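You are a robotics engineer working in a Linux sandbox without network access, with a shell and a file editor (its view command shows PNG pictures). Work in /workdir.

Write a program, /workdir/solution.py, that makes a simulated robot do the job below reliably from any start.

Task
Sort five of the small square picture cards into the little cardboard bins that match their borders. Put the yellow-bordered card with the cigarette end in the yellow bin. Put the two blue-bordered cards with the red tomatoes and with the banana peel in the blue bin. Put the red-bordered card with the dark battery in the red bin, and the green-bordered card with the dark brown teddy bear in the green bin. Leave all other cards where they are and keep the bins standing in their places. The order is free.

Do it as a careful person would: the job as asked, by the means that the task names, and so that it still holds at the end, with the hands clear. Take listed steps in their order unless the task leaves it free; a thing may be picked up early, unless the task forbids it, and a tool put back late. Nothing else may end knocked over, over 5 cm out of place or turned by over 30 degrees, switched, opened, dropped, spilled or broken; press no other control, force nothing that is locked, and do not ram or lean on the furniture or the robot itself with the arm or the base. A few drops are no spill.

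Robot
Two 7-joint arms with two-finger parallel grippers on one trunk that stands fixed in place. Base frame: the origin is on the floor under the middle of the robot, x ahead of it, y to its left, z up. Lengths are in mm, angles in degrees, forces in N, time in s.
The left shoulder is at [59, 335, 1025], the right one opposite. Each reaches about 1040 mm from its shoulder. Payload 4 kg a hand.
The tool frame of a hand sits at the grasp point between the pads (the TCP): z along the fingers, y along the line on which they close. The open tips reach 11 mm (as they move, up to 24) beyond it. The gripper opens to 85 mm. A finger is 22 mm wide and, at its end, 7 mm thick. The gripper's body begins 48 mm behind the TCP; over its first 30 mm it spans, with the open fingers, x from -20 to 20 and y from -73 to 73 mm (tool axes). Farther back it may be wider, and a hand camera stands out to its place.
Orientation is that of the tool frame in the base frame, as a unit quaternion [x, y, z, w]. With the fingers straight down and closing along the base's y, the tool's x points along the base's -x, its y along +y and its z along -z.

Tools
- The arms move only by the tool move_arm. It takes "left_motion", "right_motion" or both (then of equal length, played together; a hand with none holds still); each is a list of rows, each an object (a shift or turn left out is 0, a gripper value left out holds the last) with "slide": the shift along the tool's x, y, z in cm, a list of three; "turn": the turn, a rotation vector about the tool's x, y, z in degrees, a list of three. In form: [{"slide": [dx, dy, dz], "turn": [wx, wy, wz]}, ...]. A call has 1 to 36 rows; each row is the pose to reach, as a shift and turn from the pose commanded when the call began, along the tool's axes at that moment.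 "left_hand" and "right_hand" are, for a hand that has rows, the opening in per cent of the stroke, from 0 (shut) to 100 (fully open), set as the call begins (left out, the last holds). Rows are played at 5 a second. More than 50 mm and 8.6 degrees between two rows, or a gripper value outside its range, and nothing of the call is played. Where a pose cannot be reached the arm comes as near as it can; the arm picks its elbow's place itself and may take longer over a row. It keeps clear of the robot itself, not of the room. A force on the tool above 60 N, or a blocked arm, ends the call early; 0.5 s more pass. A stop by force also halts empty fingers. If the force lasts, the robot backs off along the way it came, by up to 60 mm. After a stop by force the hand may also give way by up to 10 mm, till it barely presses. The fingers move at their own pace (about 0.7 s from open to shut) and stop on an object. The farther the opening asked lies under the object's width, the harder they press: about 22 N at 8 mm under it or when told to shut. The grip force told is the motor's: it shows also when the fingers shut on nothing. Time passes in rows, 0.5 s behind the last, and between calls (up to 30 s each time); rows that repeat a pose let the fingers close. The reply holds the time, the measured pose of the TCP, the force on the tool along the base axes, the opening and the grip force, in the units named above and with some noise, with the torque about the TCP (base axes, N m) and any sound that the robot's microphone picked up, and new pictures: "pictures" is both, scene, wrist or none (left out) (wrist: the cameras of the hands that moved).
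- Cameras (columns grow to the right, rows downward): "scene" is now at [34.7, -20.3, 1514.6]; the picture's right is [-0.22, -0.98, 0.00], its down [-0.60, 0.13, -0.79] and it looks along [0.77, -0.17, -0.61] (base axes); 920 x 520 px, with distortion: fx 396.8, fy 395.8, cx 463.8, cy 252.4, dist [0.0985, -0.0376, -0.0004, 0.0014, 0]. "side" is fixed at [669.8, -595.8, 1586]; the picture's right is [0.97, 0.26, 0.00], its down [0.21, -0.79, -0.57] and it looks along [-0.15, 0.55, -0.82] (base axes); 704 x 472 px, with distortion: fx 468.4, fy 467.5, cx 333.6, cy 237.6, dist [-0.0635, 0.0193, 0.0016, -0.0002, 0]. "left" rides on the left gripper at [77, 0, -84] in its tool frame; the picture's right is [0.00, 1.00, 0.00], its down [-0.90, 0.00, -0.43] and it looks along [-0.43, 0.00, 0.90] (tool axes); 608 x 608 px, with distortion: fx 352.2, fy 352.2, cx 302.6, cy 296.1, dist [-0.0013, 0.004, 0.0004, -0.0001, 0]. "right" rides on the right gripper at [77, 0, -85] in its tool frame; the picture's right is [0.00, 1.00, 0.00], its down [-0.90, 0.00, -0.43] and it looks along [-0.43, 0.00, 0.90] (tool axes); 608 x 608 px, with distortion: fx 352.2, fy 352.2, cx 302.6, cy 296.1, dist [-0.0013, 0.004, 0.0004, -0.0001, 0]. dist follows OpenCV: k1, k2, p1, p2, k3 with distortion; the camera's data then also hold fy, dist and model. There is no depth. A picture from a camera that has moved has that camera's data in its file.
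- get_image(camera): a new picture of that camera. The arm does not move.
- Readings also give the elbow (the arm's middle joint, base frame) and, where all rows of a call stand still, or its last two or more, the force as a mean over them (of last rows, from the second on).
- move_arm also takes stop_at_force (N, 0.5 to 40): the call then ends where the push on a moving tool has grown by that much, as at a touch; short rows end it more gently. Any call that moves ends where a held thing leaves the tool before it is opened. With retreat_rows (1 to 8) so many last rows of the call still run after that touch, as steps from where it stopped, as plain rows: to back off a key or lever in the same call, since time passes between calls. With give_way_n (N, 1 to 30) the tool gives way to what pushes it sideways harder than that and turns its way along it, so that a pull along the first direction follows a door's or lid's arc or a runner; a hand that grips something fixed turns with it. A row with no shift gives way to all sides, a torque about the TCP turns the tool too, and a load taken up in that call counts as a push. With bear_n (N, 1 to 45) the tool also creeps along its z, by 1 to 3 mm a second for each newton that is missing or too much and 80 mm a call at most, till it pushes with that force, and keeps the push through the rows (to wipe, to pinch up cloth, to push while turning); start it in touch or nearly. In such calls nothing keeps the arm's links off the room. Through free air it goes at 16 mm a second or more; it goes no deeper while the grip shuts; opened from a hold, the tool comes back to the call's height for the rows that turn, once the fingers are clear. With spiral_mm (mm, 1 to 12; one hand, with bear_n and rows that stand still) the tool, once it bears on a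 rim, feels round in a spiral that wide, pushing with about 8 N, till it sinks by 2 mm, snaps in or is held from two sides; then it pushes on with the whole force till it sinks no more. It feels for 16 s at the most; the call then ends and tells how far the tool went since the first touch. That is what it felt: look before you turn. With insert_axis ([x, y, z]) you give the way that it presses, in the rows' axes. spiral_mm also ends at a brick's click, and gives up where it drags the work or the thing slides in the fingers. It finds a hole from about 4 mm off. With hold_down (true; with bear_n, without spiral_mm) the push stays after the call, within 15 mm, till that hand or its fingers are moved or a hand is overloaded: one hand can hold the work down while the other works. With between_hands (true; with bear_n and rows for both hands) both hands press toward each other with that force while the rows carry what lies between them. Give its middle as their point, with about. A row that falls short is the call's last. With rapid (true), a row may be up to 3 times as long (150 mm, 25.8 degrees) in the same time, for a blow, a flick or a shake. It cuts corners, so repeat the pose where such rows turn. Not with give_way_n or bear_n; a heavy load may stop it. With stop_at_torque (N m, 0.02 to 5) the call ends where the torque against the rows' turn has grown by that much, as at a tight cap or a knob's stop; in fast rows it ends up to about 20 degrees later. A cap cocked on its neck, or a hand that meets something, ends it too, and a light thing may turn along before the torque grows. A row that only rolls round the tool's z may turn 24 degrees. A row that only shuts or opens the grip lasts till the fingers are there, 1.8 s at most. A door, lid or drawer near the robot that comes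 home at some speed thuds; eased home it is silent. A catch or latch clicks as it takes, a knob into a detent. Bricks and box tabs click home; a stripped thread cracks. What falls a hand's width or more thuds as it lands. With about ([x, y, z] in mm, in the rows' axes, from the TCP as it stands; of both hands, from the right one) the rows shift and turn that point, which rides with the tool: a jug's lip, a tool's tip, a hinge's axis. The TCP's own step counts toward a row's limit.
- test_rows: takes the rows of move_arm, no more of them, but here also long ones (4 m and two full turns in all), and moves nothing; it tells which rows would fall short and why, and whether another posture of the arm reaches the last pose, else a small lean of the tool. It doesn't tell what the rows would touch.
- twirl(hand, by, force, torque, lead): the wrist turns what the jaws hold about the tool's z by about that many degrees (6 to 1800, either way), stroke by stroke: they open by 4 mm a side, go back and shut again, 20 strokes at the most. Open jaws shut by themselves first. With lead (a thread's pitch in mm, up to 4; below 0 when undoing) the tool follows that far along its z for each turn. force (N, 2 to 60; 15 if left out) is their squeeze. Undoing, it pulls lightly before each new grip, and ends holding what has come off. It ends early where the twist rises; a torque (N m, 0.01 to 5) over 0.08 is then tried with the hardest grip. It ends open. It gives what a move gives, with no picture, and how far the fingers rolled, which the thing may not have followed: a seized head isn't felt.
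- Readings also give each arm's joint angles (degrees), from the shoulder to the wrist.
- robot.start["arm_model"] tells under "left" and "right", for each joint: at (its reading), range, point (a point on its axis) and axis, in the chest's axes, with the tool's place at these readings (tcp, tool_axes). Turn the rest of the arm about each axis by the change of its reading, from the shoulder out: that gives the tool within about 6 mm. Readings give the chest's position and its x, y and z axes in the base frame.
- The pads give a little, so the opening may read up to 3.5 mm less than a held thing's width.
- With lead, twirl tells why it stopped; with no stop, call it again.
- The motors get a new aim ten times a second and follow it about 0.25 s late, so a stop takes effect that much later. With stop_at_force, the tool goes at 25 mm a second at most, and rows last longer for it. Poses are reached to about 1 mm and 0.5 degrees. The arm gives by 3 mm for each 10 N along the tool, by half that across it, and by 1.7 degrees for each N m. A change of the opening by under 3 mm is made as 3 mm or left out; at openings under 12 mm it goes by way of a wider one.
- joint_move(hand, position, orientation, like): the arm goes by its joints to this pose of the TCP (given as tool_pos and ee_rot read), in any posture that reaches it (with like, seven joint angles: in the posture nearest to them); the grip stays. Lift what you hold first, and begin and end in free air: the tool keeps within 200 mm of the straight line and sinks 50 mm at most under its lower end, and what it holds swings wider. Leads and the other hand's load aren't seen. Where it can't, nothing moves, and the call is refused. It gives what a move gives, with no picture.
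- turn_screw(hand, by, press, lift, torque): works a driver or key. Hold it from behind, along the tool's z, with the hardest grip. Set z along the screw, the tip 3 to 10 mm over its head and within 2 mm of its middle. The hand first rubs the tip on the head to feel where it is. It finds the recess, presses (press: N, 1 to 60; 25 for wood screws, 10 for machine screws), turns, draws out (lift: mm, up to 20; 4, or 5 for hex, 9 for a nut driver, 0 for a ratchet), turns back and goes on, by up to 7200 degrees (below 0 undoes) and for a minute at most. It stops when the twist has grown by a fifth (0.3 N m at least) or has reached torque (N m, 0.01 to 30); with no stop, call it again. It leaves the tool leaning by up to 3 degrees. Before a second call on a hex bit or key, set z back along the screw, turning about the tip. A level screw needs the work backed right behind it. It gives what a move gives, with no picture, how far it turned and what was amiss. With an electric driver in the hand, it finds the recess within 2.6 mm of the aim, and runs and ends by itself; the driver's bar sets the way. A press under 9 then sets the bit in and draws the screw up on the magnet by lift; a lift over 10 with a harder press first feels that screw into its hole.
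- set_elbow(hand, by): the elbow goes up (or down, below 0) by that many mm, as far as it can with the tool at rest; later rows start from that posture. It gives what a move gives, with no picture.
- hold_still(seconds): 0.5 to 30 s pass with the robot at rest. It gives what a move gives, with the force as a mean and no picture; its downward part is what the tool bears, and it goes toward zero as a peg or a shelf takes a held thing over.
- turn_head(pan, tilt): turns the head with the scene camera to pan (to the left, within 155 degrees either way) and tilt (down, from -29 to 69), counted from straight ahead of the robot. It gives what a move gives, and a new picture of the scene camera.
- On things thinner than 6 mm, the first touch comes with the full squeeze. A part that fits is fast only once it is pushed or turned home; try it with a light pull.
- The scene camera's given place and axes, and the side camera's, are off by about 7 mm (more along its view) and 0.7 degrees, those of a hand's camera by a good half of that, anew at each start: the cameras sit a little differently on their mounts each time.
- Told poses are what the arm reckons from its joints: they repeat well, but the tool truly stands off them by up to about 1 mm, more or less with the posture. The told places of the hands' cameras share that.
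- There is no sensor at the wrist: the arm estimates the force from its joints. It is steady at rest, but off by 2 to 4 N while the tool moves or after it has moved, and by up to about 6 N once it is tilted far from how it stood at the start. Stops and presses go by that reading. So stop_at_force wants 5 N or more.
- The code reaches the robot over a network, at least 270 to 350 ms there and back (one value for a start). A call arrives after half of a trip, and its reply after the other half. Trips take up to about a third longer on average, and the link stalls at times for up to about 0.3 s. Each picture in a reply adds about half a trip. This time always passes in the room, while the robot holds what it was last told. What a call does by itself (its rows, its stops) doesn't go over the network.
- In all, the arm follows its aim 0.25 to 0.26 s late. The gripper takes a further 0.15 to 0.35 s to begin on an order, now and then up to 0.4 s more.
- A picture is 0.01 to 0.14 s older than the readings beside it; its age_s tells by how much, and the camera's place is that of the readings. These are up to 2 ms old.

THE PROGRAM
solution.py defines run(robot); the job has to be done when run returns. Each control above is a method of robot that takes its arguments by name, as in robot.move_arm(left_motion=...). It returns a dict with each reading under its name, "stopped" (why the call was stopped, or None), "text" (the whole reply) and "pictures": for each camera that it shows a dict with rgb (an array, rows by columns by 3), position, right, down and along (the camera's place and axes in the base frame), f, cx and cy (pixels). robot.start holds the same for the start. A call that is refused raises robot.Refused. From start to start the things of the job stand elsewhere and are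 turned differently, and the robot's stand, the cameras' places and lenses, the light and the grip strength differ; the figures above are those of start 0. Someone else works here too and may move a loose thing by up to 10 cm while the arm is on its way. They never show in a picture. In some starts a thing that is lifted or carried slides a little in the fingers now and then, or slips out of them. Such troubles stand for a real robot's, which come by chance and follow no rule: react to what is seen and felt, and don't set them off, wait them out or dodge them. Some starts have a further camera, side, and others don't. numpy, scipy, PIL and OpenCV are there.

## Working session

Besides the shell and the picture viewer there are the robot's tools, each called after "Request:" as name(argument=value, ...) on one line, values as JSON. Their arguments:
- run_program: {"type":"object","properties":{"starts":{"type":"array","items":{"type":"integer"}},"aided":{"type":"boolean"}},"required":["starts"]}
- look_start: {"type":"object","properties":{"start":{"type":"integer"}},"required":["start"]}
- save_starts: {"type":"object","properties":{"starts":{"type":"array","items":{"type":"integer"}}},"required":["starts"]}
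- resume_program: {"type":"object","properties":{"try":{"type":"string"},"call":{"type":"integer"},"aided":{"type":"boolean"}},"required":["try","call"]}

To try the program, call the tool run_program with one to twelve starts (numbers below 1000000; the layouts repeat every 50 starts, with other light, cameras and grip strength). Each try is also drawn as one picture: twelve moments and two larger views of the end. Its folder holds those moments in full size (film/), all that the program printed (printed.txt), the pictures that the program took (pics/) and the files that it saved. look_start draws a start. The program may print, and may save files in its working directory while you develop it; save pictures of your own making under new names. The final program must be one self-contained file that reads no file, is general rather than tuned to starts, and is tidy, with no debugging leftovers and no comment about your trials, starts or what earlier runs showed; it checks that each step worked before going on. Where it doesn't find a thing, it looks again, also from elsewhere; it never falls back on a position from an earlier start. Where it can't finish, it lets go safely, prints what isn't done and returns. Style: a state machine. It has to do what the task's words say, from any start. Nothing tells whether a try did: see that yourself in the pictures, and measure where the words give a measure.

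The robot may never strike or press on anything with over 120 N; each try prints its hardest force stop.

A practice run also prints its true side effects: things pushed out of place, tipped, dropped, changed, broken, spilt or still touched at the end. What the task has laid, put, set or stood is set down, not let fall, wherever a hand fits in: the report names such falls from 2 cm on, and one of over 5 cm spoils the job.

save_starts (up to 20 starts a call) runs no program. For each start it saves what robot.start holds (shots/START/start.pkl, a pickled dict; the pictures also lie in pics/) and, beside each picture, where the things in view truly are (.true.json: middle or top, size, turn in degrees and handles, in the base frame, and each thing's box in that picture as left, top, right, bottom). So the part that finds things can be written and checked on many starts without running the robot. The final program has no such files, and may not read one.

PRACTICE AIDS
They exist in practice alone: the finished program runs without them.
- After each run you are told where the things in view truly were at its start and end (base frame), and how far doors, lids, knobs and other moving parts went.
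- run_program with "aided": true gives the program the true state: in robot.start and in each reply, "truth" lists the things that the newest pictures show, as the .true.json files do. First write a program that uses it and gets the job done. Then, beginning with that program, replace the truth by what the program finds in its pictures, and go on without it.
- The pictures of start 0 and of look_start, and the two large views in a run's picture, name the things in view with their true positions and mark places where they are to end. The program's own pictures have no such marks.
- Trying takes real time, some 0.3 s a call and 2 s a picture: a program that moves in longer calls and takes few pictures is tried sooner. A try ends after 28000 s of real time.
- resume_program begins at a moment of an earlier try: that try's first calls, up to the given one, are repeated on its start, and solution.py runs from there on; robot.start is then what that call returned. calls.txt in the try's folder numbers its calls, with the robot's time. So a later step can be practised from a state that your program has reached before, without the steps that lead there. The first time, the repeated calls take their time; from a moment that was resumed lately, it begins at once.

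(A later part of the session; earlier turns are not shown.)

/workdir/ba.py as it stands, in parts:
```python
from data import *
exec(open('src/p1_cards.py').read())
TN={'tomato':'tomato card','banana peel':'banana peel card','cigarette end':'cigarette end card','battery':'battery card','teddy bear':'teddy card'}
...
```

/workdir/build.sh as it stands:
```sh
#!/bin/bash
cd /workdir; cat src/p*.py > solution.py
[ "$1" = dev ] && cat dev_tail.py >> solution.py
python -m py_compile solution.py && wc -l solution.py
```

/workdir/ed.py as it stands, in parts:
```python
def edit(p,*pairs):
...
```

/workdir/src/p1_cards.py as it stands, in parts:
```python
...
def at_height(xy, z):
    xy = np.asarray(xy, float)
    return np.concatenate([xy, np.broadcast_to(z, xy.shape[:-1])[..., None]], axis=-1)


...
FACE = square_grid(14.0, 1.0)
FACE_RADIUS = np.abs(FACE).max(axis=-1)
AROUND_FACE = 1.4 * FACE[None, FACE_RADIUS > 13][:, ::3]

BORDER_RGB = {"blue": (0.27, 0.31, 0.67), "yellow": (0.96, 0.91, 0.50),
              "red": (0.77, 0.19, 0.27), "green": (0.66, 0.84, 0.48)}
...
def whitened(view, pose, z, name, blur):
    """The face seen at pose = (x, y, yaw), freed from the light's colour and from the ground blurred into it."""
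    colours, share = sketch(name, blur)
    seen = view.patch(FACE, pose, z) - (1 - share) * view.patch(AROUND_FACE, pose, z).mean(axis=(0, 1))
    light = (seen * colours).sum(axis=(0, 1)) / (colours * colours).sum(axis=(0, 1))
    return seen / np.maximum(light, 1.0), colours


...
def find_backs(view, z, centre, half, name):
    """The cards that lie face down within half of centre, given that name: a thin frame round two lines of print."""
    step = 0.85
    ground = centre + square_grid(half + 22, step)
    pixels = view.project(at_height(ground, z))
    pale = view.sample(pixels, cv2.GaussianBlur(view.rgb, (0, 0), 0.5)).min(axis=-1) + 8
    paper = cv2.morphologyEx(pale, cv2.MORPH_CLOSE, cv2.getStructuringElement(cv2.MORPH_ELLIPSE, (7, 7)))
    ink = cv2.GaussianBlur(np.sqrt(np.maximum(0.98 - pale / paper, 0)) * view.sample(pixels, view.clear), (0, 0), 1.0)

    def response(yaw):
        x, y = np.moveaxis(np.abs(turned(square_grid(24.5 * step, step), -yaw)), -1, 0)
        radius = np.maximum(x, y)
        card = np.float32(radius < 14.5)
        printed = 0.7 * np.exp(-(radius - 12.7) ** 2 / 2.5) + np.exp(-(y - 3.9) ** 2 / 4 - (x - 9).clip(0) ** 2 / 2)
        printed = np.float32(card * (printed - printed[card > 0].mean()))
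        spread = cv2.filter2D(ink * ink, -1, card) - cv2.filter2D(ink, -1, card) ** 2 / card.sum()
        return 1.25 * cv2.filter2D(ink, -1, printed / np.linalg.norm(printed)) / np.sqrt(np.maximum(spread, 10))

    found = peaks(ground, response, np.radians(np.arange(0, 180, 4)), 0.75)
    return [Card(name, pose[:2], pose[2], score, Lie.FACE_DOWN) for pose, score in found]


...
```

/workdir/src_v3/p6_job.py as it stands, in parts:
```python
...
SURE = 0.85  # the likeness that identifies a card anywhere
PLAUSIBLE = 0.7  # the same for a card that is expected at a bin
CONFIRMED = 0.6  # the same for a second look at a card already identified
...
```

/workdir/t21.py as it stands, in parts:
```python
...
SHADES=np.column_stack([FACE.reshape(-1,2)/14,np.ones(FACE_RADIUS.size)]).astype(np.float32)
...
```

```bash
cd /workdir && cat src/p2_bins.py src/p3_hand.py src/p4_arm.py
```

```text
@lru_cache(maxsize=None)
def gripper_parts(opening):
    """The hand as tapered boxes (n, 2, 2, 2, 3) in the tool frame: pads, finger links, palm, body and camera."""
    gap, tip = opening / 2, tip_reach(opening)
    finger = [[(-11, 11, gap, gap + 7.5, tip), (-11, 11, gap, gap + 7.5, tip - 37.5)],
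              [(-7.5, 7.5, gap + 7.5, gap + 14, tip - 6.5), (-7.5, 7.5, gap + 7.5, gap + 14.5, tip - 40)],
              [(-7.5, 7.5, gap + 7.5, gap + 14.5, tip - 40), (-7.5, 7.5, gap + 7.5, gap + 27, tip - 45)],
              [(-13, 13, gap + 3, gap + 12, tip - 39), (-15, 15, gap, gap + 12, tip - 58)],
              [(-17, 17, gap, gap + 12, tip - 58), (-20, 20, 7, 20, -80)],
              [(-13, 13, gap + 21, gap + 31, tip - 45), (-16, 16, gap / 2 + 35, gap / 2 + 58, tip - 94)]]
    mirrored = [[(x0, x1, -y1, -y0, z) for x0, x1, y0, y1, z in part] for part in finger]
    body = [[(-16, 16, -20, 20, -48), (-20, 20, -45, 45, -100)],
            [(-38, 38, -38, 38, -100), (-40, 92, -46, 46, -135)],
            [(-56, -32, -20, 20, -80), (-56, -32, -20, 20, -120)],
            [(62, 100, -16, 16, -76), (62, 112, -16, 16, -115)]]
    return np.array([[[[(x, y, z) for x in (x0, x1)] for y in (y0, y1)] for x0, x1, y0, y1, z in part]
                     for part in finger + mirrored + body], float)


def box_edges(box, spacing):
    """Points along the twelve edges of a box given by its corners (2, 2, 2, 3)."""
    ends = np.concatenate([np.moveaxis(box, axis, 2).reshape(4, 2, 3) for axis in range(3)])
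    points = [np.linspace(a, b, int(np.linalg.norm(b - a) / spacing) + 2) for a, b in ends]
    return np.unique(np.concatenate(points).round(2), axis=0)


@lru_cache(maxsize=None)
def gripper_points(opening):
    """Points on the hand's edges in the tool frame, closest together near the finger tips."""
    return np.concatenate([box_edges(part, 4 if part[..., 2].max() > -30 else 12) for part in gripper_parts(opening)])


# ---- Bins ----

BIN_HEIGHT = 50.0
BIN_FLOOR = 1.5
BIN_HALF_LENGTH = 45.2
BIN_HALF_WIDTHS = (27.6, 18.4)
BIN_BULGE = 3.3


def rim_outline():
    """Points on the inner edge of a bin's rim with their outward normals; the bin narrows toward its +y."""
    wide, narrow = BIN_HALF_WIDTHS
    t = np.linspace(-0.92, 0.92, 16)
    side = np.column_stack([(wide + narrow - (wide - narrow) * t) / 2 + BIN_BULGE * (1 - t * t), BIN_HALF_LENGTH * t])
    outward = turned(np.gradient(side, axis=0), -np.pi / 2)
    across = np.linspace(-0.8, 0.8, 8)
    points = [side, side * (-1, 1), at_height(narrow * across[:, None], BIN_HALF_LENGTH),
              at_height(wide * across[:, None], -BIN_HALF_LENGTH)]
    normals = np.concatenate([outward, outward * (-1, 1), np.tile((0, 1), (8, 1)), np.tile((0, -1), (8, 1))])
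    return np.concatenate(points), normals / np.linalg.norm(normals, axis=1, keepdims=True)


RIM, RIM_NORMALS = rim_outline()


@dataclass
class Bin:
    xy: np.ndarray
    yaw: float

    def rim(self, z, inset=0.0):
        """Points (n, 3) round the rim, on the level z."""
        return at_height(self.xy + turned(RIM - inset * RIM_NORMALS, self.yaw), z)

    def walls(self):
        """The four walls as outward normals (4, 2) and distances from the bin's middle."""
        wide, narrow = BIN_HALF_WIDTHS
        slant = np.arctan2(wide - narrow, 2 * BIN_HALF_LENGTH)
        normals = [(np.cos(slant), np.sin(slant)), (-np.cos(slant), np.sin(slant)), (0, 1), (0, -1)]
        side = (wide + narrow) / 2 * np.cos(slant)
        return turned(normals, self.yaw), np.array([side, side, BIN_HALF_LENGTH, BIN_HALF_LENGTH])


def lining(rgb, colour):
    """Where pixels have the deep colour of that bin's inside."""
    r, g, b = np.moveaxis(rgb, -1, 0)
    if colour == "yellow":
        return (r > 40) & (g > 0.45 * r) & (g < 1.1 * r) & (b < 0.45 * r)
    if colour == "red":
        return (r > 35) & (g < 0.4 * r) & (b < 0.45 * r)
    if colour == "green":
        return (g > 20) & (r < 0.85 * g) & (b < 0.7 * g)
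    return (b > 15) & (r < 0.7 * b) & (g < 0.58 * b)


def rim_edge(view, place, z, colour):
    """For each point of the rim: how far outward of it the lining ends, whether it does, and whether it's in view."""
    offsets = np.arange(-8, 5.1, 0.5)
    across = RIM[:, None] + offsets[:, None] * RIM_NORMALS[:, None]
    pixels = view.project(at_height(place.xy + turned(across, place.yaw), z))
    rgb = view.sample(pixels)
    pale = np.sqrt(rgb.min(axis=-1) + 10)
    rise = pale[:, 10:] - pale[:, 6:-4]
    step, points = rise.argmax(axis=1), np.arange(len(RIM))
    visible = view.sample(pixels, view.clear)[:, 8:20].all(axis=1)
    found = visible & (rise[points, step] > 0.9) & lining(rgb[points, step + 2], colour)
    return offsets[step + 8], found, visible


def rim_agreement(view, place, z, colour):
    """The share of the rim that is in view, and the share of that which lies where place says."""
    shift, found, visible = rim_edge(view, place, z, colour)
    return visible.mean(), (found & (np.abs(shift) < 2.6)).sum() / max(visible.sum(), 1)


def fit_rim(view, place, z, colour):
    """The bin's place moved so that its rim lies on the edge seen."""
    for tolerance in (2.0, 1.0, 1.0):
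        shift, found, _ = rim_edge(view, place, z, colour)
        leverage = RIM[:, 0] * RIM_NORMALS[:, 1] - RIM[:, 1] * RIM_NORMALS[:, 0]
        slopes = np.column_stack([turned(RIM_NORMALS, place.yaw), leverage])
        weighted = slopes.T * found / (1 + (shift / tolerance) ** 2)
        change = np.linalg.solve(weighted @ slopes + np.diag([0.3, 0.3, 100]), weighted @ shift)
        place = Bin(place.xy + change[:2], place.yaw + change[2])
    return place


def search_rim(view, centre, z, colour):
    """The place within 40 mm of centre at which most of the rim has lining inside it and a pale line on it."""
    step, reach = 1.5, 27
    ground = centre + square_grid(70.5 * step, step)
    pixels = view.project(at_height(ground, z))
    rgb = view.sample(pixels)
    pale, inside = np.sqrt(rgb.min(axis=-1) + 10), lining(rgb, colour) * view.sample(pixels, view.clear)

    @lru_cache(maxsize=None)
    def edges(dx, dy):
        behind = np.roll([pale, inside], (dy, dx), axis=(1, 2))
        return behind[1] * np.clip((pale - behind[0]) / 3, 0, 1)

    best, place = -1.0, None
    for yaw in np.radians(np.arange(0, 360, 4)):
        cells = np.round(turned(RIM, yaw) / step).astype(int) + len(ground) // 2
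        inward = np.round(2 * turned(RIM_NORMALS, yaw)).astype(int)
        votes = sum(edges(*way)[y - reach:y + reach + 1, x - reach:x + reach + 1]
                    for (x, y), way in zip(cells.tolist(), inward.tolist()))
        if votes.max() > best:
            row, column = np.unravel_index(votes.argmax(), votes.shape)
            best, place = votes.max(), Bin(centre + step * (np.array([column, row]) - reach), yaw)
    return place


def find_bin(view, z, colour):
    """The bin of that colour with its rim on the level z, if most of it is in view."""
    patch = (lining(cv2.blur(view.rgb, (3, 3)), colour) * view.clear).astype(np.uint8)
    patch = cv2.morphologyEx(patch, cv2.MORPH_OPEN, np.ones((3, 3), np.uint8))
    outlines = cv2.findContours(patch, cv2.RETR_EXTERNAL, cv2.CHAIN_APPROX_SIMPLE)[0]
    best, result = 0.0, None
    for outline in sorted(outlines, key=cv2.contourArea)[-3:]:
        shape = cv2.moments(view.cast(cv2.convexHull(outline), z).astype(np.float32))
        if not 1200 < shape["m00"] < 12000:
            continue
        centre = np.array([shape["m10"], shape["m01"]]) / shape["m00"]
        place = fit_rim(view, search_rim(view, centre, z, colour), z, colour)
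        visible, agreeing = rim_agreement(view, place, z, colour)
        if agreeing > 0.8 and visible * agreeing > max(best, 0.62):
            best, result = visible * agreeing, place
    return result


# ---- The hand's shape, and the calibration of its camera ----

def tip_reach(opening):
    """How far the finger tips stand beyond the TCP at this opening; the fingers swing on an arc."""
    return np.sqrt(57.5 ** 2 - (opening / 2 - 5.7) ** 2) - 33.2


def pad_edges(opening):
    """The edges of both pads that the hand's camera sees: their ends (n, 2, 3) in the tool frame."""
    edges = np.array([[(11, 7.2, -4), (11, 7.2, -35)], [(11, 1.2, -4), (11, 1.2, -35)],
                      [(11, 1.8, -37.2), (11, 6.6, -37.2)], [(10.5, 0.5, -0.7), (10.5, 6.6, -0.7)],
                      [(8, 0, 0), (-8, 0, 0)], [(-11, 0, -4), (-11, 0, -35)]])
    edges = edges + (0, opening / 2, tip_reach(opening))
    return np.concatenate([edges, edges * (1, -1, 1)])


def camera_mount(view, rgbs, told_mount, opening):
    """The hand camera's true place in the tool frame: the one that lays the pads' edges on those in the pictures.

    The view has the tool's axes, and the camera at its origin."""
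    edges = pad_edges(opening)
    points = edges[:, :1] + np.linspace(0, 1, 8)[:, None] * (edges[:, 1:] - edges[:, :1])
    run = np.diff(view.project(edges - told_mount), axis=1)[:, 0]
    normals = turned(run / np.linalg.norm(run, axis=1, keepdims=True), np.pi / 2)
    grey = np.log(np.mean(rgbs, axis=(0, 3)) + 20)
    mount = told_mount
    for step, count, blur in ((1.0, 14, 2.5), (0.2, 8, 1.0)):
        down, across = np.gradient(cv2.GaussianBlur(grey, (0, 0), blur))
        ticks = step * np.arange(-count, count + 1)
        trials = mount + np.stack(np.meshgrid(ticks, ticks, ticks), axis=-1).reshape(-1, 3)
        score = np.zeros(len(trials))
        for edge, normal in zip(points, normals):
            slope = (across * normal[0] + down * normal[1]).astype(np.float32)
            score += np.sqrt(np.abs(view.sample(view.project(edge - trials[:, None]), slope).mean(axis=1)))
        mount = trials[np.argmax(score)]
    return mount


def levels(pairs):
    """The three levels on which the two views of each pair agree best, the best first."""
    def agreement(z, step):
        total = 0.0
        for pair in pairs:
            ground = at_height(np.mean([view.position[:2] for view in pair], axis=0) + square_grid(270, step), z)
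            pixels = [view.project(ground) for view in pair]
            shared = np.logical_and(*[view.sample(at, view.clear) for view, at in zip(pair, pixels)])
            greys = [view.sample(at).mean(axis=-1) for view, at in zip(pair, pixels)]
            details = [np.tanh((cv2.blur(grey, (3, 3)) - cv2.blur(grey, (9, 9))) / 6)[shared] for grey in greys]
            total += correlation(*details) if shared.mean() > 0.1 else 0.0
        return total

    scores = {z: agreement(z, 4.0) for z in np.arange(550.0, 950.0, 8.0)}
    for _ in range(3):
        rough = max(scores, key=scores.get)
        yield max(rough + np.arange(-8.0, 8.1, 1.0), key=lambda z: agreement(z, 1.5))
        scores = {z: score for z, score in scores.items() if abs(z - rough) > 25}


# ---- Arms ----

ROW_SECONDS = 0.2
ROW_DEGREES = 7.0
MOST_ROWS = 36
TOUCH_FORCE = 6.0
MOST_SWING = np.radians(130)
EASY_POSTURE = [0, 20, 0, 78, 0, 82, 0]


def tool_axes(yaw, lean):
    """The tool's axes as columns: fingers down, camera side toward yaw, then fingers swung toward lean (radians)."""
    c, s = np.cos(yaw), np.sin(yaw)
    return Rotation.from_rotvec([lean[1], -lean[0], 0]).as_matrix() @ np.array([[c, s, 0], [s, -c, 0], [0, 0, -1]])


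class Pose:
    """A pose of the TCP."""

    def __init__(self, point, yaw, lean):
        self.point, self.yaw, self.lean = np.asarray(point, float), yaw, np.asarray(lean, float)
        self.axes = tool_axes(yaw, self.lean)

    def shifted(self, by):
        return Pose(self.point + by, self.yaw, self.lean)

    def toward(self, other, share):
        return Pose(self.point + share * (other.point - self.point), self.yaw + share * (other.yaw - self.yaw),
                    self.lean + share * (other.lean - self.lean))

    def following(self, before, after):
        """The pose shifted and turned along with a thing whose place has changed from before to after."""
        turn = wrapped(after.yaw - before.yaw, np.pi / 2)
        point = at_height(after.xy + turned(self.point[:2] - before.xy, turn), self.point[2])
        return Pose(point, self.yaw + turn, turned(self.lean, turn))

    def to_base(self, points):
        return self.point + points @ self.axes.T

    def turn_to(self, other):
        """The rotation vector to the other pose, in degrees about this one's axes."""
        return Rotation.from_matrix(self.axes.T @ other.axes).as_rotvec(degrees=True)


class Interrupted(Exception):
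    """A move through free air didn't get to its end."""


class Arm:
    """One arm with its hand and its camera."""

    def __init__(self, robot, side):
        self.robot, self.side, self.reply = robot, side, robot.start
        self.sign = 1 if side == "left" else -1
        model = robot.start["arm_model"][side]
        joints = np.array(model["point"])
        chest = np.array(robot.start["chest axes"])
        self.shoulder = robot.start["chest position"] + np.append(joints[0, :2], joints[1, 2]) @ chest
        self.span = np.linalg.norm(joints[3] - joints[1]) + np.linalg.norm(joints[5] - joints[3])
        self.hand_length = np.linalg.norm(model["tcp"] - joints[5])
        self.mount = (robot.start["pictures"][side]["position"] - self.pose.point) @ self.pose.axes
        self.parking = Pose(self.shoulder + (420, self.sign * 170, 50), 0.0, (0.0, 0.0))
        self.aim = self.pose  # the pose last commanded, from which the next rows count

    @property
    def pose(self):
        axes = Rotation.from_quat(self.reply[f"{self.side}_ee_rot"]).as_matrix()
        sideways = np.linalg.norm(axes[:2, 2])
        lean = axes[:2, 2] * np.arctan2(sideways, -axes[2, 2]) / max(sideways, 1e-9)
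        twist = tool_axes(0.0, lean).T @ axes
        middle = -0.3 * self.sign  # the wrist's range is centred a little toward the robot's middle
        yaw = middle + wrapped(np.arctan2(-twist[1, 0], twist[0, 0]) - middle)
        return Pose(self.reply[f"{self.side}_tool_pos"], yaw, lean)

    @property
    def opening(self):
        return self.reply[f"{self.side}_opening"]

    @property
    def holds_something(self):
        return self.opening > 2 * CARD_HALF - 3 and self.reply[f"{self.side}_grip_force"] > 2.5

    def bearing(self, point):
        return np.arctan2(point[1] - self.shoulder[1], point[0] - self.shoulder[0])

    def square_yaws(self, point, yaw):
        """The yaws square to this one that the hand can take at the point, the easiest first."""
        bearing = self.bearing(point)
        swings = sorted(wrapped(yaw - bearing + np.arange(4) * np.pi / 2), key=abs)
        return [bearing + swing for swing in swings if abs(swing) < MOST_SWING]

    def slack(self, points, axes):
        """How many mm of the arm's length are left over with the TCP at these points."""
        return self.span - np.linalg.norm(points - self.hand_length * axes[:, 2] - self.shoulder, axis=-1)

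    def within_reach(self, pose):
        """The pose, leant outward as far as the arm's length demands."""
        outward = np.radians(0.2) * heading(self.bearing(pose.point))
        while self.slack(pose.point, pose.axes) < 3 and np.linalg.norm(pose.lean) < np.radians(65):
            pose = Pose(pose.point, pose.yaw, pose.lean + outward)
        return pose

    def viewpoint(self, target, height):
        """A pose that has the camera so high over the target, and as straight above it as the arm can."""
        bearing = self.bearing(target)
        for lean in np.radians(np.arange(14, 56, 2)):
            pose = Pose(np.zeros(3), bearing, lean * heading(bearing))
            slant = np.tan(max(0.0, lean - np.radians(18)))
            pose = pose.shifted(target + height * np.append(-slant * heading(bearing), 1) - pose.axes @ self.mount)
            if self.slack(pose.point, pose.axes) > 10:
                break
        return pose

    def send(self, poses, opening=None, look=False, **options):
        """One call that plays these poses; tells whether it was stopped."""
        start = self.aim
        rows = [{"slide": ((pose.point - start.point) @ start.axes / 10).tolist(), "turn": start.turn_to(pose).tolist()}
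                for pose in poses]
        options[f"{self.side}_motion"] = rows
        if opening is not None:
            options[f"{self.side}_hand"] = min(100.0, opening / 0.85)
        if look:
            options["pictures"] = "wrist"
        self.reply = self.robot.move_arm(**options)
        now, goal = self.pose, poses[-1]
        arrived = np.linalg.norm(now.point - goal.point) < 5 and np.linalg.norm(now.turn_to(goal)) < 2
        self.aim = now.toward(goal, 0.5 if arrived and not self.reply["stopped"] else 0.0)
        return self.reply["stopped"]

    def steps(self, goals, speed):
        """A pose for each row of the way through the goals, easing into and out of each leg."""
        poses, start = [], self.aim
        for goal in map(self.within_reach, goals):
            rows = max(np.linalg.norm(goal.point - start.point) / (speed * ROW_SECONDS),
                       np.degrees(abs(goal.yaw - start.yaw) + np.linalg.norm(goal.lean - start.lean)) / ROW_DEGREES)
            shares = np.cumsum([0.5] + [1.0] * int(rows) + [0.5])
            poses += [self.within_reach(start.toward(goal, share / shares[-1])) for share in shares]
            start = goal
        return poses

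    def move(self, *goals, speed=200.0, opening=None, look=False):
        """Through free air; gives the view from the last goal if asked to look."""
        poses = self.steps(goals, speed)
        for first in range(0, len(poses), MOST_ROWS):
            stopped = self.send(poses[first:first + MOST_ROWS], opening, look and first + MOST_ROWS >= len(poses))
            if stopped:
                raise Interrupted(stopped)
            opening = None
        if np.linalg.norm(self.pose.point - poses[-1].point) > 12:
            raise Interrupted(f"the {self.side} hand fell short of its goal")
        return self.view() if look else None

    def feel(self, *goals, speed, look=False):
        """Moves until the hand touches something; tells whether it did."""
        poses = self.steps(goals, speed)[:MOST_ROWS]
        return bool(self.send(poses, look=look, stop_at_force=TOUCH_FORCE))

    def set_fingers(self, opening):
        self.send([self.aim] * 5, opening)

    def park(self):
        self.move(self.parking)

    def unwind(self):
        """Parks by the joints where it can, in a posture that leaves each of them room both ways."""
        with suppress(self.robot.Refused):
            self.reply = self.robot.joint_move(hand=self.side, position=self.parking.point.tolist(), like=EASY_POSTURE,
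                                               orientation=Rotation.from_matrix(self.parking.axes).as_quat().tolist())
            self.aim = self.pose
        self.park()

    def calibrate(self, views):
        """Finds the camera's true place from these views, the last of them just taken, and corrects them."""
        lens, told = views[-1].in_frame(views[-1].position, self.pose.axes), self.mount
        self.mount = camera_mount(lens, [view.rgb for view in views], told, self.opening)
        for view in views:
            view.position = view.position + (lens.axes @ (self.mount - told)) @ view.axes

    def view(self):
        """The hand camera's newest picture, with what the hand hides marked."""
        pose = self.pose
        view = View(self.reply["pictures"][self.side], pose.to_base(self.mount))
        for part in gripper_parts(round(self.opening)):
            if part[..., 2].max() > -60:
                view.cover(pose.to_base(part))
        return view
```

```bash
cd /workdir && cat src/p5_plan.py; cat summ.py drops.py
```

```text
# ---- Planning ----

APPROACH_OPENING = 39
GRIP_OPENING = 25
RELEASE_OPENING = 35
GRASP_LEANS = (-30, -20, -10, 0, 10, 13, 16, 20, 25, 30, 35, 40, 45, 50, 55, 60)
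GRASP_SHIFTS = np.array([(along, across) for along in (0, -4, 4, -8, 8) for across in (0, -2, 2)])
ALIGN_HEIGHT = 14.0
WALL_MARGINS = np.array([6.0, 4.5, 3.2, 2.0])
WALL_MARGIN_COSTS = np.array([0.0, 1.0, 3.0, 8.0])


def gaps_to_bin(points, place, top, inside=False):
    """How far points (..., 3) are from a bin's walls, which they should be outside of (or inside); below 0 if not."""
    normals, distances = place.walls()
    outward = (points[..., :2] - place.xy) @ normals.T - distances
    beside = -outward.max(axis=-1) if inside else (outward - (BIN_BULGE, BIN_BULGE, 0, 0)).max(axis=-1) - 1
    return np.maximum(beside, points[..., 2] - top)


def gap_to_bin(xy, place):
    return gaps_to_bin(at_height(xy, 0.0), place, BIN_HEIGHT)


def lies_in(xy, place):
    return bool(gaps_to_bin(at_height(xy, 0.0), place, BIN_HEIGHT, inside=True) > 0)


def near(before, after, symmetry):
    """Whether two places of a thing differ so little that a plan for the one can be bent to the other."""
    return np.linalg.norm(after.xy - before.xy) < 7 and abs(wrapped(after.yaw - before.yaw, symmetry)) < np.radians(7)


def gaps_to_card(points, card, top):
    beside = np.abs(turned(points[..., :2] - card.xy, -card.yaw)).max(axis=-1) - CARD_HALF
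    return np.maximum(beside, 5 * (points[..., 2] - top))


@dataclass
class Hold:
    """How a card sits in the fingers: its middle and its axes in the tool frame."""
    middle: np.ndarray
    axes: np.ndarray

    def corners(self):
        return self.middle + CARD_HALF * CORNERS @ self.axes[:, :2].T


@dataclass
class Grasp:
    """A way to take a card. Its key tells it from others: the hand, the yaw, the lean and the shift."""
    arm: Arm
    pose: Pose
    key: tuple
    card_in_view: bool
    cost: float


class Releases:
    """The ways in which a hand can go down into a bin, each as deep as the fingers stay clear of the walls."""

    def __init__(self, arm, place, table):
        self.arm, self.place, self.table = arm, place, table
        self.normals, distances = place.walls()
        self.spots = turned([(x, y) for x in np.arange(-12, 12.1, 1.5) for y in np.arange(-24, 24.1, 3)], place.yaw)
        self.room = distances - (self.spots @ self.normals.T)[:, None] - WALL_MARGINS[:, None]
        self.tips = np.array([0, 0, tip_reach(2 * CARD_HALF)])
        self.turns = list(self.orientations())
        self.axes = np.array([tool_axes(yaw, lean) for yaw, lean in self.turns]).reshape(-1, 3, 3)
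        self.heights = np.array([self.lowest(axes) for axes in self.axes]).reshape((-1,) + self.room.shape[:2])
        bearing = arm.bearing(place.xy)
        self.turn_costs = np.array([abs(yaw - bearing) + 3 * np.linalg.norm(lean) for yaw, lean in self.turns])

    def orientations(self):
        """Yaws round the bin's own, each with the least leans that reach it."""
        bearing = self.arm.bearing(self.place.xy)
        middle = at_height(self.place.xy, self.table + 10)
        leans = set()
        for way in bearing + np.radians(np.arange(-60, 61, 12)):
            for degrees in np.arange(0, 56, 1.5):
                axes = tool_axes(0.0, np.radians(degrees) * heading(way))
                if self.arm.slack(middle - axes @ self.tips, axes) > 4:
                    close = [degrees + more for more in (-1.5, 0, 1.5, 4) if degrees + more >= 0]
                    leans.update(tuple(np.radians(each) * heading(way)) for each in close)
                    break
        for skew in np.radians([0, -8, 8, -18, 18, -30, 30, -45, 45, -65, 65, 90]):
            for half_turn in (0, np.pi):
                swing = wrapped(self.place.yaw + skew + half_turn - bearing)
                if abs(swing) < MOST_SWING:
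                    yield from ((bearing + swing, np.array(lean)) for lean in sorted(leans))

    def lowest(self, axes):
        """The least height of the tips over the table, for each spot and margin; infinite where out of reach."""
        points = (gripper_points(RELEASE_OPENING) - self.tips) @ axes.T
        free = np.full(self.room.shape[:2], np.inf)
        for wall, normal in enumerate(self.normals):
            outward = points[:, :2] @ normal
            order = np.argsort(outward)
            lowest_beyond = np.append(np.minimum.accumulate(points[order[::-1], 2])[::-1], np.inf)
            free = np.minimum(free, lowest_beyond[np.searchsorted(outward[order], self.room[..., wall])])
        heights = np.maximum(BIN_HEIGHT + WALL_MARGINS / 2 - free, 2 * CARD_THICKNESS + 2 - points[:, 2].min())
        tips = at_height(np.repeat((self.place.xy + self.spots)[:, None], len(WALL_MARGINS), 1), self.table + heights)
        return np.where(self.arm.slack(tips - axes @ self.tips, axes) > 4, heights, np.inf)

    def best(self, hold):
        """The cost and the pose (or None) of the best way to let go of a card held like that."""
        if not self.turns:
            return np.inf, None
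        corners = (hold.corners() - self.tips) @ self.axes.transpose(0, 2, 1)
        needed = (corners[..., :2] @ self.normals.T).max(axis=1)
        fits = (needed[:, None, None] < self.room).all(axis=-1)
        heights = np.maximum(self.heights, (2 * CARD_THICKNESS + 2 - corners[..., 2].min(axis=1))[:, None, None])
        falls = heights + corners[..., 2].mean(axis=1)[:, None, None] - BIN_FLOOR - CARD_THICKNESS / 2
        costs = 0.4 * falls + 1.5 * np.maximum(falls - 15, 0) + WALL_MARGIN_COSTS + self.turn_costs[:, None, None]
        costs = np.where(fits & (falls < 42), costs + 0.02 * np.linalg.norm(self.spots, axis=1)[:, None], np.inf)
        turn, spot, margin = np.unravel_index(costs.argmin(), costs.shape)
        if np.isinf(costs.min()):
            return np.inf, None
        tips = at_height(self.place.xy + self.spots[spot], self.table + heights[turn, spot, margin])
        return costs.min(), Pose(tips - self.axes[turn] @ self.tips, *self.turns[turn])


def hold_from(pose, xy, table):
    """The hold that fingers closing at this pose get on a card lying at xy."""
    middle = (at_height(xy, table + CARD_THICKNESS / 2) - pose.point) @ pose.axes * (1, 0, 1)
    normal, across = UP @ pose.axes, np.array([0.0, -1.0, 0.0])
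    return Hold(middle, np.column_stack([np.cross(across, normal), across, normal]))


def measure_hold(view, hold, name):
    """The hold as a view in the tool frame shows it: the card may have slid along the pads, or tilted."""
    def detail(image):
        unshaded = image / (cv2.GaussianBlur(image.mean(axis=-1), (0, 0), 2.5)[..., None] + 0.01)
        return unshaded - cv2.GaussianBlur(unshaded, (0, 0), 4)

    faces = [detail(np.rot90(sketch(name, 0.5)[0], quarter).copy()) for quarter in range(4)]
    best, result = 0.7, hold
    for tilt in np.radians(np.arange(-60, 61, 6)):
        axes = hold.axes @ Rotation.from_rotvec([0, tilt, 0]).as_matrix()
        for slide in np.arange(-14, 14.1, 0.5):
            middle = hold.middle + slide * axes[:, 0]
            seen = detail(view.sample(view.project(middle + at_height(FACE, CARD_THICKNESS / 2) @ axes.T)))
            score = max(correlation(seen, face) for face in faces) - 0.15 * abs(tilt)
            if score > best:
                best, result = score, Hold(middle, axes)
    return result


def clearance(points, others, bins, table):
    """How far each set of points (..., n, 3) keeps from the bins, and how far from the other cards."""
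    middle, far = points.reshape(-1, 3).mean(axis=0)[:2], np.full(points.shape[:-1], 99.0)
    to_bins = [gaps_to_bin(points, place, table + BIN_HEIGHT)
               for place in bins if np.linalg.norm(place.xy - middle) < 200]
    to_cards = [gaps_to_card(points, card, table + CARD_THICKNESS)
                for card in others if np.linalg.norm(card.xy - middle) < 120]
    return np.min(to_bins + [far], axis=(0, -1)), np.min(to_cards + [far], axis=(0, -1))


def tightness(gap):
    """The cost of passing something by no more than this gap."""
    return 0.4 * np.maximum(0.0, 8 - gap) ** 2


def grasps(arm, card, others, bins, table):
    """The poses at which this hand stands on the table with a finger on each side of the card.

    The hand leans only about the line on which it closes, so that both tips stay on the table."""
    bearing = arm.bearing(card.xy)
    corners = card.corners(table)
    for yaw, degrees in product(arm.square_yaws(card.xy, card.yaw), GRASP_LEANS):
        pose = Pose(np.zeros(3), yaw, np.radians(degrees) * heading(yaw))
        pinch = pose.axes @ (-11 * degrees / (abs(degrees) + 7), 0, tip_reach(2 * CARD_HALF))
        hand = pose.to_base(gripper_points(APPROACH_OPENING))
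        hand = hand[hand[:, 2] < hand[:, 2].min() + BIN_HEIGHT + 12]
        points = at_height(card.xy - pinch[:2] + turned(GRASP_SHIFTS, yaw), table - hand[:, 2].min())
        sights = np.linspace(corners, (points + pose.axes @ arm.mount + ALIGN_HEIGHT * UP)[:, None], 30, axis=1)
        in_view = clearance(sights.reshape(len(points), -1, 3), [], bins, table)[0] > 0
        to_bins, to_cards = clearance(points[:, None] + hand, others, bins, table)
        costs = (tightness(np.minimum(to_bins, to_cards)) + 4 * ~in_view
                 + 0.003 * degrees ** 2 + 3 * (degrees == 0) + abs(yaw - bearing)  # upright tips may ride up the card
                 + 0.06 * GRASP_SHIFTS[:, 0] ** 2 + np.abs(GRASP_SHIFTS[:, 1]))
        for k in np.flatnonzero((arm.slack(points, pose.axes) > 8) & (to_bins > 2) & (to_cards > 0)):
            key = (arm.side, round(np.degrees(yaw) / 30), degrees, int(GRASP_SHIFTS[k, 0]))
            yield Grasp(arm, pose.shifted(points[k]), key, in_view[k], costs[k])


def plan_grasp(arms, card, goal, failed, others, bins, table):
    """The grasp that serves best both to pick the card up and to lay it in the goal bin, or None."""
    options = [grasp for arm in arms for grasp in grasps(arm, card, others, bins, table)]
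    for grasp in options:
        grasp.cost += sum(3 * (key[:2] == grasp.key[:2]) + 3 * (key[:3] == grasp.key[:3]) for key in failed)
    releases, release_costs = {}, {}
    best, best_cost = None, 150.0
    for grasp in sorted(options, key=lambda option: option.cost):
        if grasp.cost >= best_cost:
            break
        side, _, degrees, along = grasp.key
        if side not in releases:
            releases[side] = Releases(grasp.arm, goal, table)
        if (side, degrees, along) not in release_costs:
            release_costs[side, degrees, along] = releases[side].best(hold_from(grasp.pose, card.xy, table))[0]
        cost = grasp.cost + release_costs[side, degrees, along]
        if cost < best_cost:
            best, best_cost = grasp, cost
    return best


@dataclass
class Push:
    """A stroke of the shut fingers, from this pose on."""
    arm: Arm
    pose: Pose
    stroke: np.ndarray


def rests(arm, card, z):
    """The poses at which shut fingers rest on a card's face on the level z, the plainest first."""
    bearing = arm.bearing(card.xy)
    spots = at_height(card.xy + turned(8 * np.vstack([(0, 0), CORNERS]), card.yaw), z)
    swings, ways = np.radians([0, -20, 20, -45, 45, -80, 80]), np.radians([0, -25, 25, -50, 50])
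    for spot, swing, way in product(spots, swings, ways):
        for lean in np.radians(np.arange(0, 56)):
            pose = Pose(np.zeros(3), bearing + swing, lean * heading(bearing + way))
            tips = pose.to_base(gripper_parts(0).reshape(-1, 3))
            pose = pose.shifted(spot - tips[tips[:, 2] < tips[:, 2].min() + 0.1].mean(axis=0))
            if arm.slack(pose.point, pose.axes) > 6:
                yield pose
                break


def stroke_cost(arm, pose, shifts, bins, table):
    """The cost of taking the shut hand from this pose through these shifts; infinite if it would meet a bin."""
    hands = np.array([arm.within_reach(pose.shifted(shift)).to_base(gripper_points(0)) for shift in shifts])
    gap = clearance(hands, [], bins, table)[0].min()
    return tightness(gap) + 3 * np.linalg.norm(pose.lean) if gap > 1 else np.inf


def easiest_rests(arms, card, z, bins, table):
    """A few pairs of an arm and its rest on the card, those with the most room."""
    pairs = [(arm, pose) for arm in arms for pose in rests(arm, card, z)]
    return sorted(pairs, key=lambda pair: stroke_cost(*pair, [0.0], bins, table))[:5]


def plan_tip(arms, card, goal, bins, table):
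    """The push that tips a card off a rim, inward at its goal and outward at any other bin; or None."""
    place = min(bins, key=lambda each: gap_to_bin(card.xy, each))
    spine = turned((0, 1), place.yaw)
    inward = place.xy + np.clip((card.xy - place.xy) @ spine, -22, 22) * spine - card.xy
    overhang = replace(card, xy=card.xy + inward * (18 if place is goal else -12) / max(np.linalg.norm(inward), 18))
    return next((Push(arm, pose.shifted(8 * UP), -20 * UP)
                 for arm in arms for pose in rests(arm, overhang, table + BIN_HEIGHT)), None)


def plan_topple(arms, card, bins, table):
    """The push that lays a standing card flat, into the open and away from the table's front; or None."""
    best, best_cost = None, np.inf
    for arm, pose in easiest_rests(arms, card, table + 12, bins, table):
        for angle in np.radians(np.arange(0, 360, 15)):
            way = at_height(heading(card.yaw + angle), 0.0)
            fall = CARD_HALF * np.sign(np.sin(angle)) * heading(card.yaw + np.pi / 2)
            blocked = min(gap_to_bin(card.xy + 2 * fall, place) for place in bins) < 5
            cost = stroke_cost(arm, pose, np.linspace(-28 * way, 10 * way, 5), bins, table)
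            cost += 20 * abs(np.cos(angle)) + 15 * blocked - 0.1 * fall[0]
            if cost < best_cost:
                best, best_cost = Push(arm, pose.shifted(-28 * way), 38 * way), cost
    return best


def plan_drag(arms, card, others, bins, table):
    """The drag along the table after which a hemmed-in card is easiest to grasp, or None."""
    starts = easiest_rests(arms, card, table + CARD_THICKNESS, bins, table)
    best, best_cost = None, np.inf
    for way, length in product(np.radians(np.arange(0, 360, 20)), (25, 45, 70)):
        strokes = at_height(np.linspace((0, 0), length * heading(way), 6), 0.0)
        gaps = np.minimum(*clearance(card.corners(table) + strokes[:, None], others, bins, table))
        if gaps.min() < min(gaps[0] - 0.5, 3):
            continue
        after = replace(card, xy=card.xy + strokes[-1, :2])
        ease = min((grasp.cost for arm in arms for grasp in grasps(arm, after, others, bins, table)), default=np.inf)
        for arm, pose in starts:
            cost = ease + 0.1 * length + stroke_cost(arm, pose, strokes, bins, table)
            if cost < best_cost:
                best, best_cost = Push(arm, pose, strokes[-1]), cost
    return best


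def route(start, end, others, bins, x_range):
    """Poses that lead from start to end round the rims and cards rather than over them, in case the card slips.

    The worst are a rim's corners, on which a card can lodge, and a rim near the table's front edge."""
    ring = np.array([heading(angle) for angle in np.radians(np.arange(0, 360, 30))]) * (68, 88)
    nodes = np.concatenate([place.xy + turned(ring, place.yaw) for place in bins])
    nodes[:, 0] = np.clip(nodes[:, 0], *x_range)
    nodes = np.vstack([start.point[:2], end.point[:2], nodes])
    lengths = np.linalg.norm(nodes[:, None] - nodes, axis=-1)
    tracks = at_height(np.linspace(nodes[:, None], nodes[None], 60), 0.0)
    hazard = np.zeros(tracks.shape[:-1])
    for place in bins:
        gaps = gaps_to_bin(tracks, place, BIN_HEIGHT)
        hazard += 12 * np.clip(1 - (np.abs(gaps) if lies_in(end.point[:2], place) else gaps) / 26, 0, 1) ** 2
        folded = np.abs(turned(tracks[..., :2] - place.xy, -place.yaw))
        hazard += 20 * (np.linalg.norm(folded - (min(BIN_HALF_WIDTHS), BIN_HALF_LENGTH), axis=-1) < 22)
    hazard *= 1 + 4 * np.clip(1 - (tracks[..., 0] - x_range[0]) / 50, 0, 1)
    hazard += sum((gaps_to_card(tracks, card, CARD_THICKNESS) < CARD_HALF) for card in others)
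    towards = dijkstra(lengths * (1 + hazard.mean(axis=0)) + 30, indices=1, return_predecessors=True)[1]
    path = [0]
    while path[-1] != 1:
        path.append(towards[path[-1]])
    gone = np.cumsum(lengths[path[:-1], path[1:]] + 1)
    poses = [start.toward(end, share) for share in gone / gone[-1]]
    return [Pose(at_height(xy, pose.point[2]), pose.yaw, pose.lean) for xy, pose in zip(nodes[path[1:]], poses)]
import sys,re,glob
for pat in sys.argv[1:]:
  for d in sorted(glob.glob('runs/'+pat),key=lambda d:(d[:8],int(d.split('start')[1]))):
    out=[];last=None
    for l in open(d+'/log.txt'):
        m=re.match(r"([A-Z_]+) \[(?:'(.*)')?\]",l)
        if m and m[1] not in('CHOOSE','SURVEY'):
            if m[2]!=last: out.append('|'+(m[2] or '')[:3]+':'); last=m[2]
            out.append(m[1])
        if 'Traceback' in l: out.append('CRASH')
    s=' '.join(out).replace('APPROACH ALIGN GRASP LIFT CARRY LOWER RELEASE VERIFY','ok').replace('APPROACH ALIGN GRASP LIFT','pick').replace('CARRY LOWER RELEASE VERIFY','put')
    print(d[5:],s)
import sys,glob,pickle,numpy as np
TN={'tomato':'tomato card','banana peel':'banana peel card','cigarette end':'cigarette end card','battery':'battery card','teddy bear':'teddy card'}
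for pat in sys.argv[1:]:
  for d in sorted(glob.glob('runs/'+pat)):
    R=pickle.load(open(d+'/rec.pkl','rb')); out=[]
    for i,q in enumerate(R[:-3]):
        if i and q['state'][0]=='RELEASE' and q[q['args']['side']+'_tool_pos'][2]>825:
            j=next(k for k in range(i+1,len(R)) if R[k]['pictures']); t=R[j]['TR'][TN[q['state'][1]]]; u=R[i-1]['TR'][TN[q['state'][1]]]
            out.append(f"{q['state'][1][:3]}#{j}:z{t['centre'][2]-760:.0f},t{t['tilt']},d{np.linalg.norm(np.subtract(t['centre'],u['centre'])[:2]):.0f}")
    print(d[5:],' '.join(out))
```

```bash
cd /workdir && python - <<'E'
from ed import edit
edit('src/p1_cards.py',
("AROUND_FACE = 1.4 * FACE[None, FACE_RADIUS > 13][:, ::3]\n","AROUND_FACE = 1.4 * FACE[None, FACE_RADIUS > 13][:, ::3]\nSHADES = np.float32(at_height(FACE.reshape(-1, 2) / 14, 1.0))  # light that falls off along x, along y, or is even\n"),
('''freed from the light's colour and from the ground blurred into it."""''','''freed from the light's colour and slope and the ground blurred into it."""'''),
("    return seen / np.maximum(light, 1.0), colours\n",
"""    seen = seen / np.maximum(light, 1.0)
    weighted = SHADES.T * (colours * colours).sum(axis=-1).ravel()
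    shade = SHADES @ np.linalg.solve(weighted @ SHADES, SHADES.T @ (seen * colours).sum(axis=-1).ravel())
    return seen / np.clip(shade, 0.55, 1.45).reshape(share.shape), colours
"""),
("np.radians(np.arange(0, 180, 4)), 0.75)","np.radians(np.arange(0, 180, 4)), 0.83)"))
edit('src/p6_job.py',("PLAUSIBLE = 0.7 ","PLAUSIBLE = 0.77 "))
E
awk 'length>120' src/*.py; ./build.sh && echo "SEED=4" >> solution.py && cat exp_drop.py dev_tail.py >> solution.py; cat lib.py | head -20; cat t22.py
```

```text
1469 solution.py
import glob
from data import *
from truth import *
for f in sorted(glob.glob('src/p*.py')): exec(compile(open(f).read(),f,'exec'))
TN={'tomato':'tomato card','banana peel':'banana peel card','cigarette end':'cigarette end card','battery':'battery card','teddy bear':'teddy card'}
BN={'yellow':'yellow other-waste bin','blue':'blue kitchen waste bin','red':'red hazardous waste bin','green':'green recycling bin'}
class Fake:
    def __init__(s,k): s.start=start(k)
import pickle,numpy as np
np.set_printoptions(linewidth=200)
for k in (0,1):
    O=pickle.load(open(f'/tmp/w{k}.pkl','rb')); print('----',k,len(O))
    P=[o for o in O if o['tilt']<10 and 760<o['c'][2]<768 and np.linalg.norm(o['cam'][:2]-o['c'][:2])<110 and o['state']!='SEARCH']
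    for lab,f in [('align',lambda o:o['state']=='ALIGN'),('table',lambda o:o['state']!='ALIGN' and o['c'][2]<762.5),('bin',lambda o:762.5<o['c'][2])]:
        p=np.sort([o['pos'] for o in P if f(o)]); print(lab,len(p),'zeros',(p==0).sum(),p[p>0][:22].round(2),np.median(p).round(2))
    print('neg',np.sort([o['neg'] for o in O])[-20:].round(2)); print('negalign',np.sort([o['neg'] for o in O if o['state']=='ALIGN'])[-8:].round(2))
```

Request:
run_program(starts=[137,126,131], aided=true)

```text
start 137: the program ran to its end; ended at 470 s after 141 calls; force stops 0; side effects: none; picture: runs/021_start137/film.png
truly, at the start (base frame, mm): cigarette end card middle [800.0, 225.0, 761.0], turned 160.0 degrees; yellow other-waste bin middle [812.0, 358.0, 785.0], turned 176.0 degrees; tomato card middle [680.0, 479.0, 761.0], turned 89.0 degrees; blue kitchen waste bin middle [716.0, 333.0, 785.0], turned 26.0 degrees; battery card middle [591.0, -123.0, 761.0], turned 96.0 degrees; red hazardous waste bin middle [679.0, 24.0, 785.0], turned -105.0 degrees; teddy card middle [611.0, -404.0, 761.0], turned -150.0 degrees; green recycling bin middle [712.0, -116.0, 785.0], turned -98.0 degrees; banana peel card middle [678.0, 108.0, 761.0], turned 37.0 degrees
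truly, at the end (base frame, mm): cigarette end card middle [810.0, 374.0, 763.0], turned 168.0 degrees; yellow other-waste bin middle [813.0, 358.0, 785.0], turned 176.0 degrees; tomato card middle [705.0, 345.0, 763.0], turned 108.0 degrees; blue kitchen waste bin middle [717.0, 333.0, 785.0], turned 26.0 degrees; battery card middle [681.0, 31.0, 763.0], turned 165.0 degrees; red hazardous waste bin middle [679.0, 24.0, 785.0], turned -105.0 degrees; teddy card middle [710.0, -118.0, 763.0], turned 164.0 degrees; green recycling bin middle [712.0, -116.0, 785.0], turned -98.0 degrees; banana peel card middle [717.0, 327.0, 766.0], turned 24.0 degrees
calls 139 t 470.2

start 126: the program ran to its end; ended at 533 s after 157 calls; force stops 0; side effects: none; picture: runs/021_start126/film.png
truly, at the start (base frame, mm): cigarette end card middle [753.0, -19.0, 761.0], turned -66.0 degrees; yellow other-waste bin middle [811.0, 161.0, 785.0], turned -15.0 degrees; tomato card middle [836.0, 59.0, 761.0], turned 114.0 degrees; blue kitchen waste bin middle [710.0, 325.0, 785.0], turned -73.0 degrees; battery card middle [805.0, -3.0, 761.0], turned 102.0 degrees; red hazardous waste bin middle [717.0, -222.0, 785.0], turned -43.0 degrees; teddy card middle [792.0, -381.0, 761.0], turned 176.0 degrees; green recycling bin middle [889.0, -175.0, 785.0], turned 50.0 degrees; banana peel card middle [812.0, 342.0, 761.0], turned -23.0 degrees
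truly, at the end (base frame, mm): cigarette end card middle [806.0, 163.0, 763.0], turned -15.0 degrees; yellow other-waste bin middle [811.0, 161.0, 785.0], turned -15.0 degrees; tomato card middle [713.0, 330.0, 763.0], turned -158.0 degrees; blue kitchen waste bin middle [710.0, 325.0, 785.0], turned -73.0 degrees; battery card middle [715.0, -220.0, 763.0], turned 55.0 degrees; red hazardous waste bin middle [717.0, -222.0, 785.0], turned -43.0 degrees; teddy card middle [889.0, -175.0, 763.0], turned -139.0 degrees; green recycling bin middle [889.0, -175.0, 785.0], turned 50.0 degrees; banana peel card middle [710.0, 323.0, 766.0], turned -71.0 degrees
calls 155 t 532.9

start 131: the program ran to its end; ended at 595 s after 162 calls; force stops 0; side effects: none; picture: runs/021_start131/film.png
truly, at the start (base frame, mm): cigarette end card middle [617.0, -20.0, 761.0], turned 1.0 degrees; yellow other-waste bin middle [684.0, 48.0, 785.0], turned 3.0 degrees; tomato card middle [640.0, 269.0, 761.0], turned 95.0 degrees; blue kitchen waste bin middle [709.0, 277.0, 785.0], turned -88.0 degrees; battery card middle [740.0, 106.0, 761.0], turned 16.0 degrees; red hazardous waste bin middle [812.0, 12.0, 785.0], turned 51.0 degrees; teddy card middle [785.0, -109.0, 761.0], turned -109.0 degrees; green recycling bin middle [623.0, -278.0, 785.0], turned -97.0 degrees; banana peel card middle [605.0, 79.0, 761.0], turned -94.0 degrees
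truly, at the end (base frame, mm): cigarette end card middle [677.0, 49.0, 763.0], turned -4.0 degrees; yellow other-waste bin middle [684.0, 48.0, 785.0], turned 3.0 degrees; tomato card middle [705.0, 280.0, 763.0], turned 105.0 degrees; blue kitchen waste bin middle [709.0, 277.0, 785.0], turned -88.0 degrees; battery card middle [813.0, 6.0, 763.0], turned -40.0 degrees; red hazardous waste bin middle [812.0, 12.0, 785.0], turned 51.0 degrees; teddy card middle [620.0, -277.0, 763.0], turned -16.0 degrees; green recycling bin middle [623.0, -279.0, 785.0], turned -97.0 degrees; banana peel card middle [708.0, 276.0, 766.0], turned -170.0 degrees
calls 160 t 595.1
```

```bash
cd /workdir && python summ.py '021_*'; python drops.py '021*'; ./build.sh; ls runs | sed 's/.*start//' | sort -n | uniq | tr '\n' ' '
```

```text
021_start126 |cig: pick CARRY RELEASE VERIFY pick CARRY RELEASE VERIFY ok |tom: APPROACH ALIGN VERIFY pick CARRY RELEASE VERIFY pick CARRY RELEASE VERIFY APPROACH NUDGE VERIFY |ban: pick CARRY RELEASE VERIFY pick CARRY RELEASE VERIFY ok |bat: pick CARRY RELEASE VERIFY pick CARRY RELEASE VERIFY ok |ted: pick CARRY RELEASE VERIFY pick CARRY RELEASE VERIFY ok |: FINISH
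021_start131 |cig: pick CARRY RELEASE VERIFY pick CARRY RELEASE VERIFY ok |tom: pick CARRY RELEASE VERIFY pick CARRY RELEASE VERIFY |ban: pick CARRY RELEASE VERIFY pick CARRY RELEASE VERIFY ok |bat: pick CARRY RELEASE VERIFY APPROACH DRAG VERIFY pick CARRY RELEASE VERIFY APPROACH DRAG VERIFY |ted: pick CARRY RELEASE VERIFY pick CARRY RELEASE VERIFY ok |bat: ok |: FINISH
021_start137 |cig: pick CARRY RELEASE VERIFY pick CARRY RELEASE VERIFY ok |tom: pick CARRY RELEASE VERIFY pick CARRY RELEASE VERIFY |ban: pick CARRY RELEASE VERIFY pick CARRY RELEASE VERIFY ok |bat: pick CARRY RELEASE VERIFY pick CARRY RELEASE VERIFY APPROACH NUDGE VERIFY |ted: pick CARRY RELEASE VERIFY pick CARRY RELEASE VERIFY ok |: FINISH
021_start126 cig#17:z1,t180,d11 cig#26:z1,t0,d20 tom#51:z3,t7,d39 tom#60:z51,t0,d1 ban#75:z1,t180,d19 ban#84:z1,t0,d23 bat#105:z1,t180,d10 bat#114:z1,t0,d31 ted#134:z1,t180,d11 ted#143:z1,t0,d22
021_start131 cig#16:z1,t180,d14 cig#25:z1,t0,d20 tom#46:z1,t180,d27 tom#55:z3,t0,d29 ban#64:z1,t180,d27 ban#73:z1,t0,d34 bat#94:z1,t180,d13 bat#111:z1,t0,d34 ted#128:z1,t180,d9 ted#137:z1,t0,d14
021_start137 cig#17:z2,t180,d23 cig#26:z2,t0,d16 tom#46:z1,t180,d24 tom#55:z3,t0,d28 ban#64:z1,t180,d14 ban#73:z1,t0,d24 bat#94:z1,t180,d31 bat#103:z51,t180,d1 ted#118:z1,t180,d9 ted#127:z1,t0,d33
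1469 solution.py
0 1 2 3 4 5 6 7 8 9 10 11 12 13 14 15 16 17 18 19 20 21 22 23 24 25 26 27 28 29 30 31 32 33 34 35 36 37 38 39 50 51 52 53 54 55 56 57 58 59 60 61 63 65 69 72 84 85 86 87 88 89 126 128 130 131 136 137 138 
```

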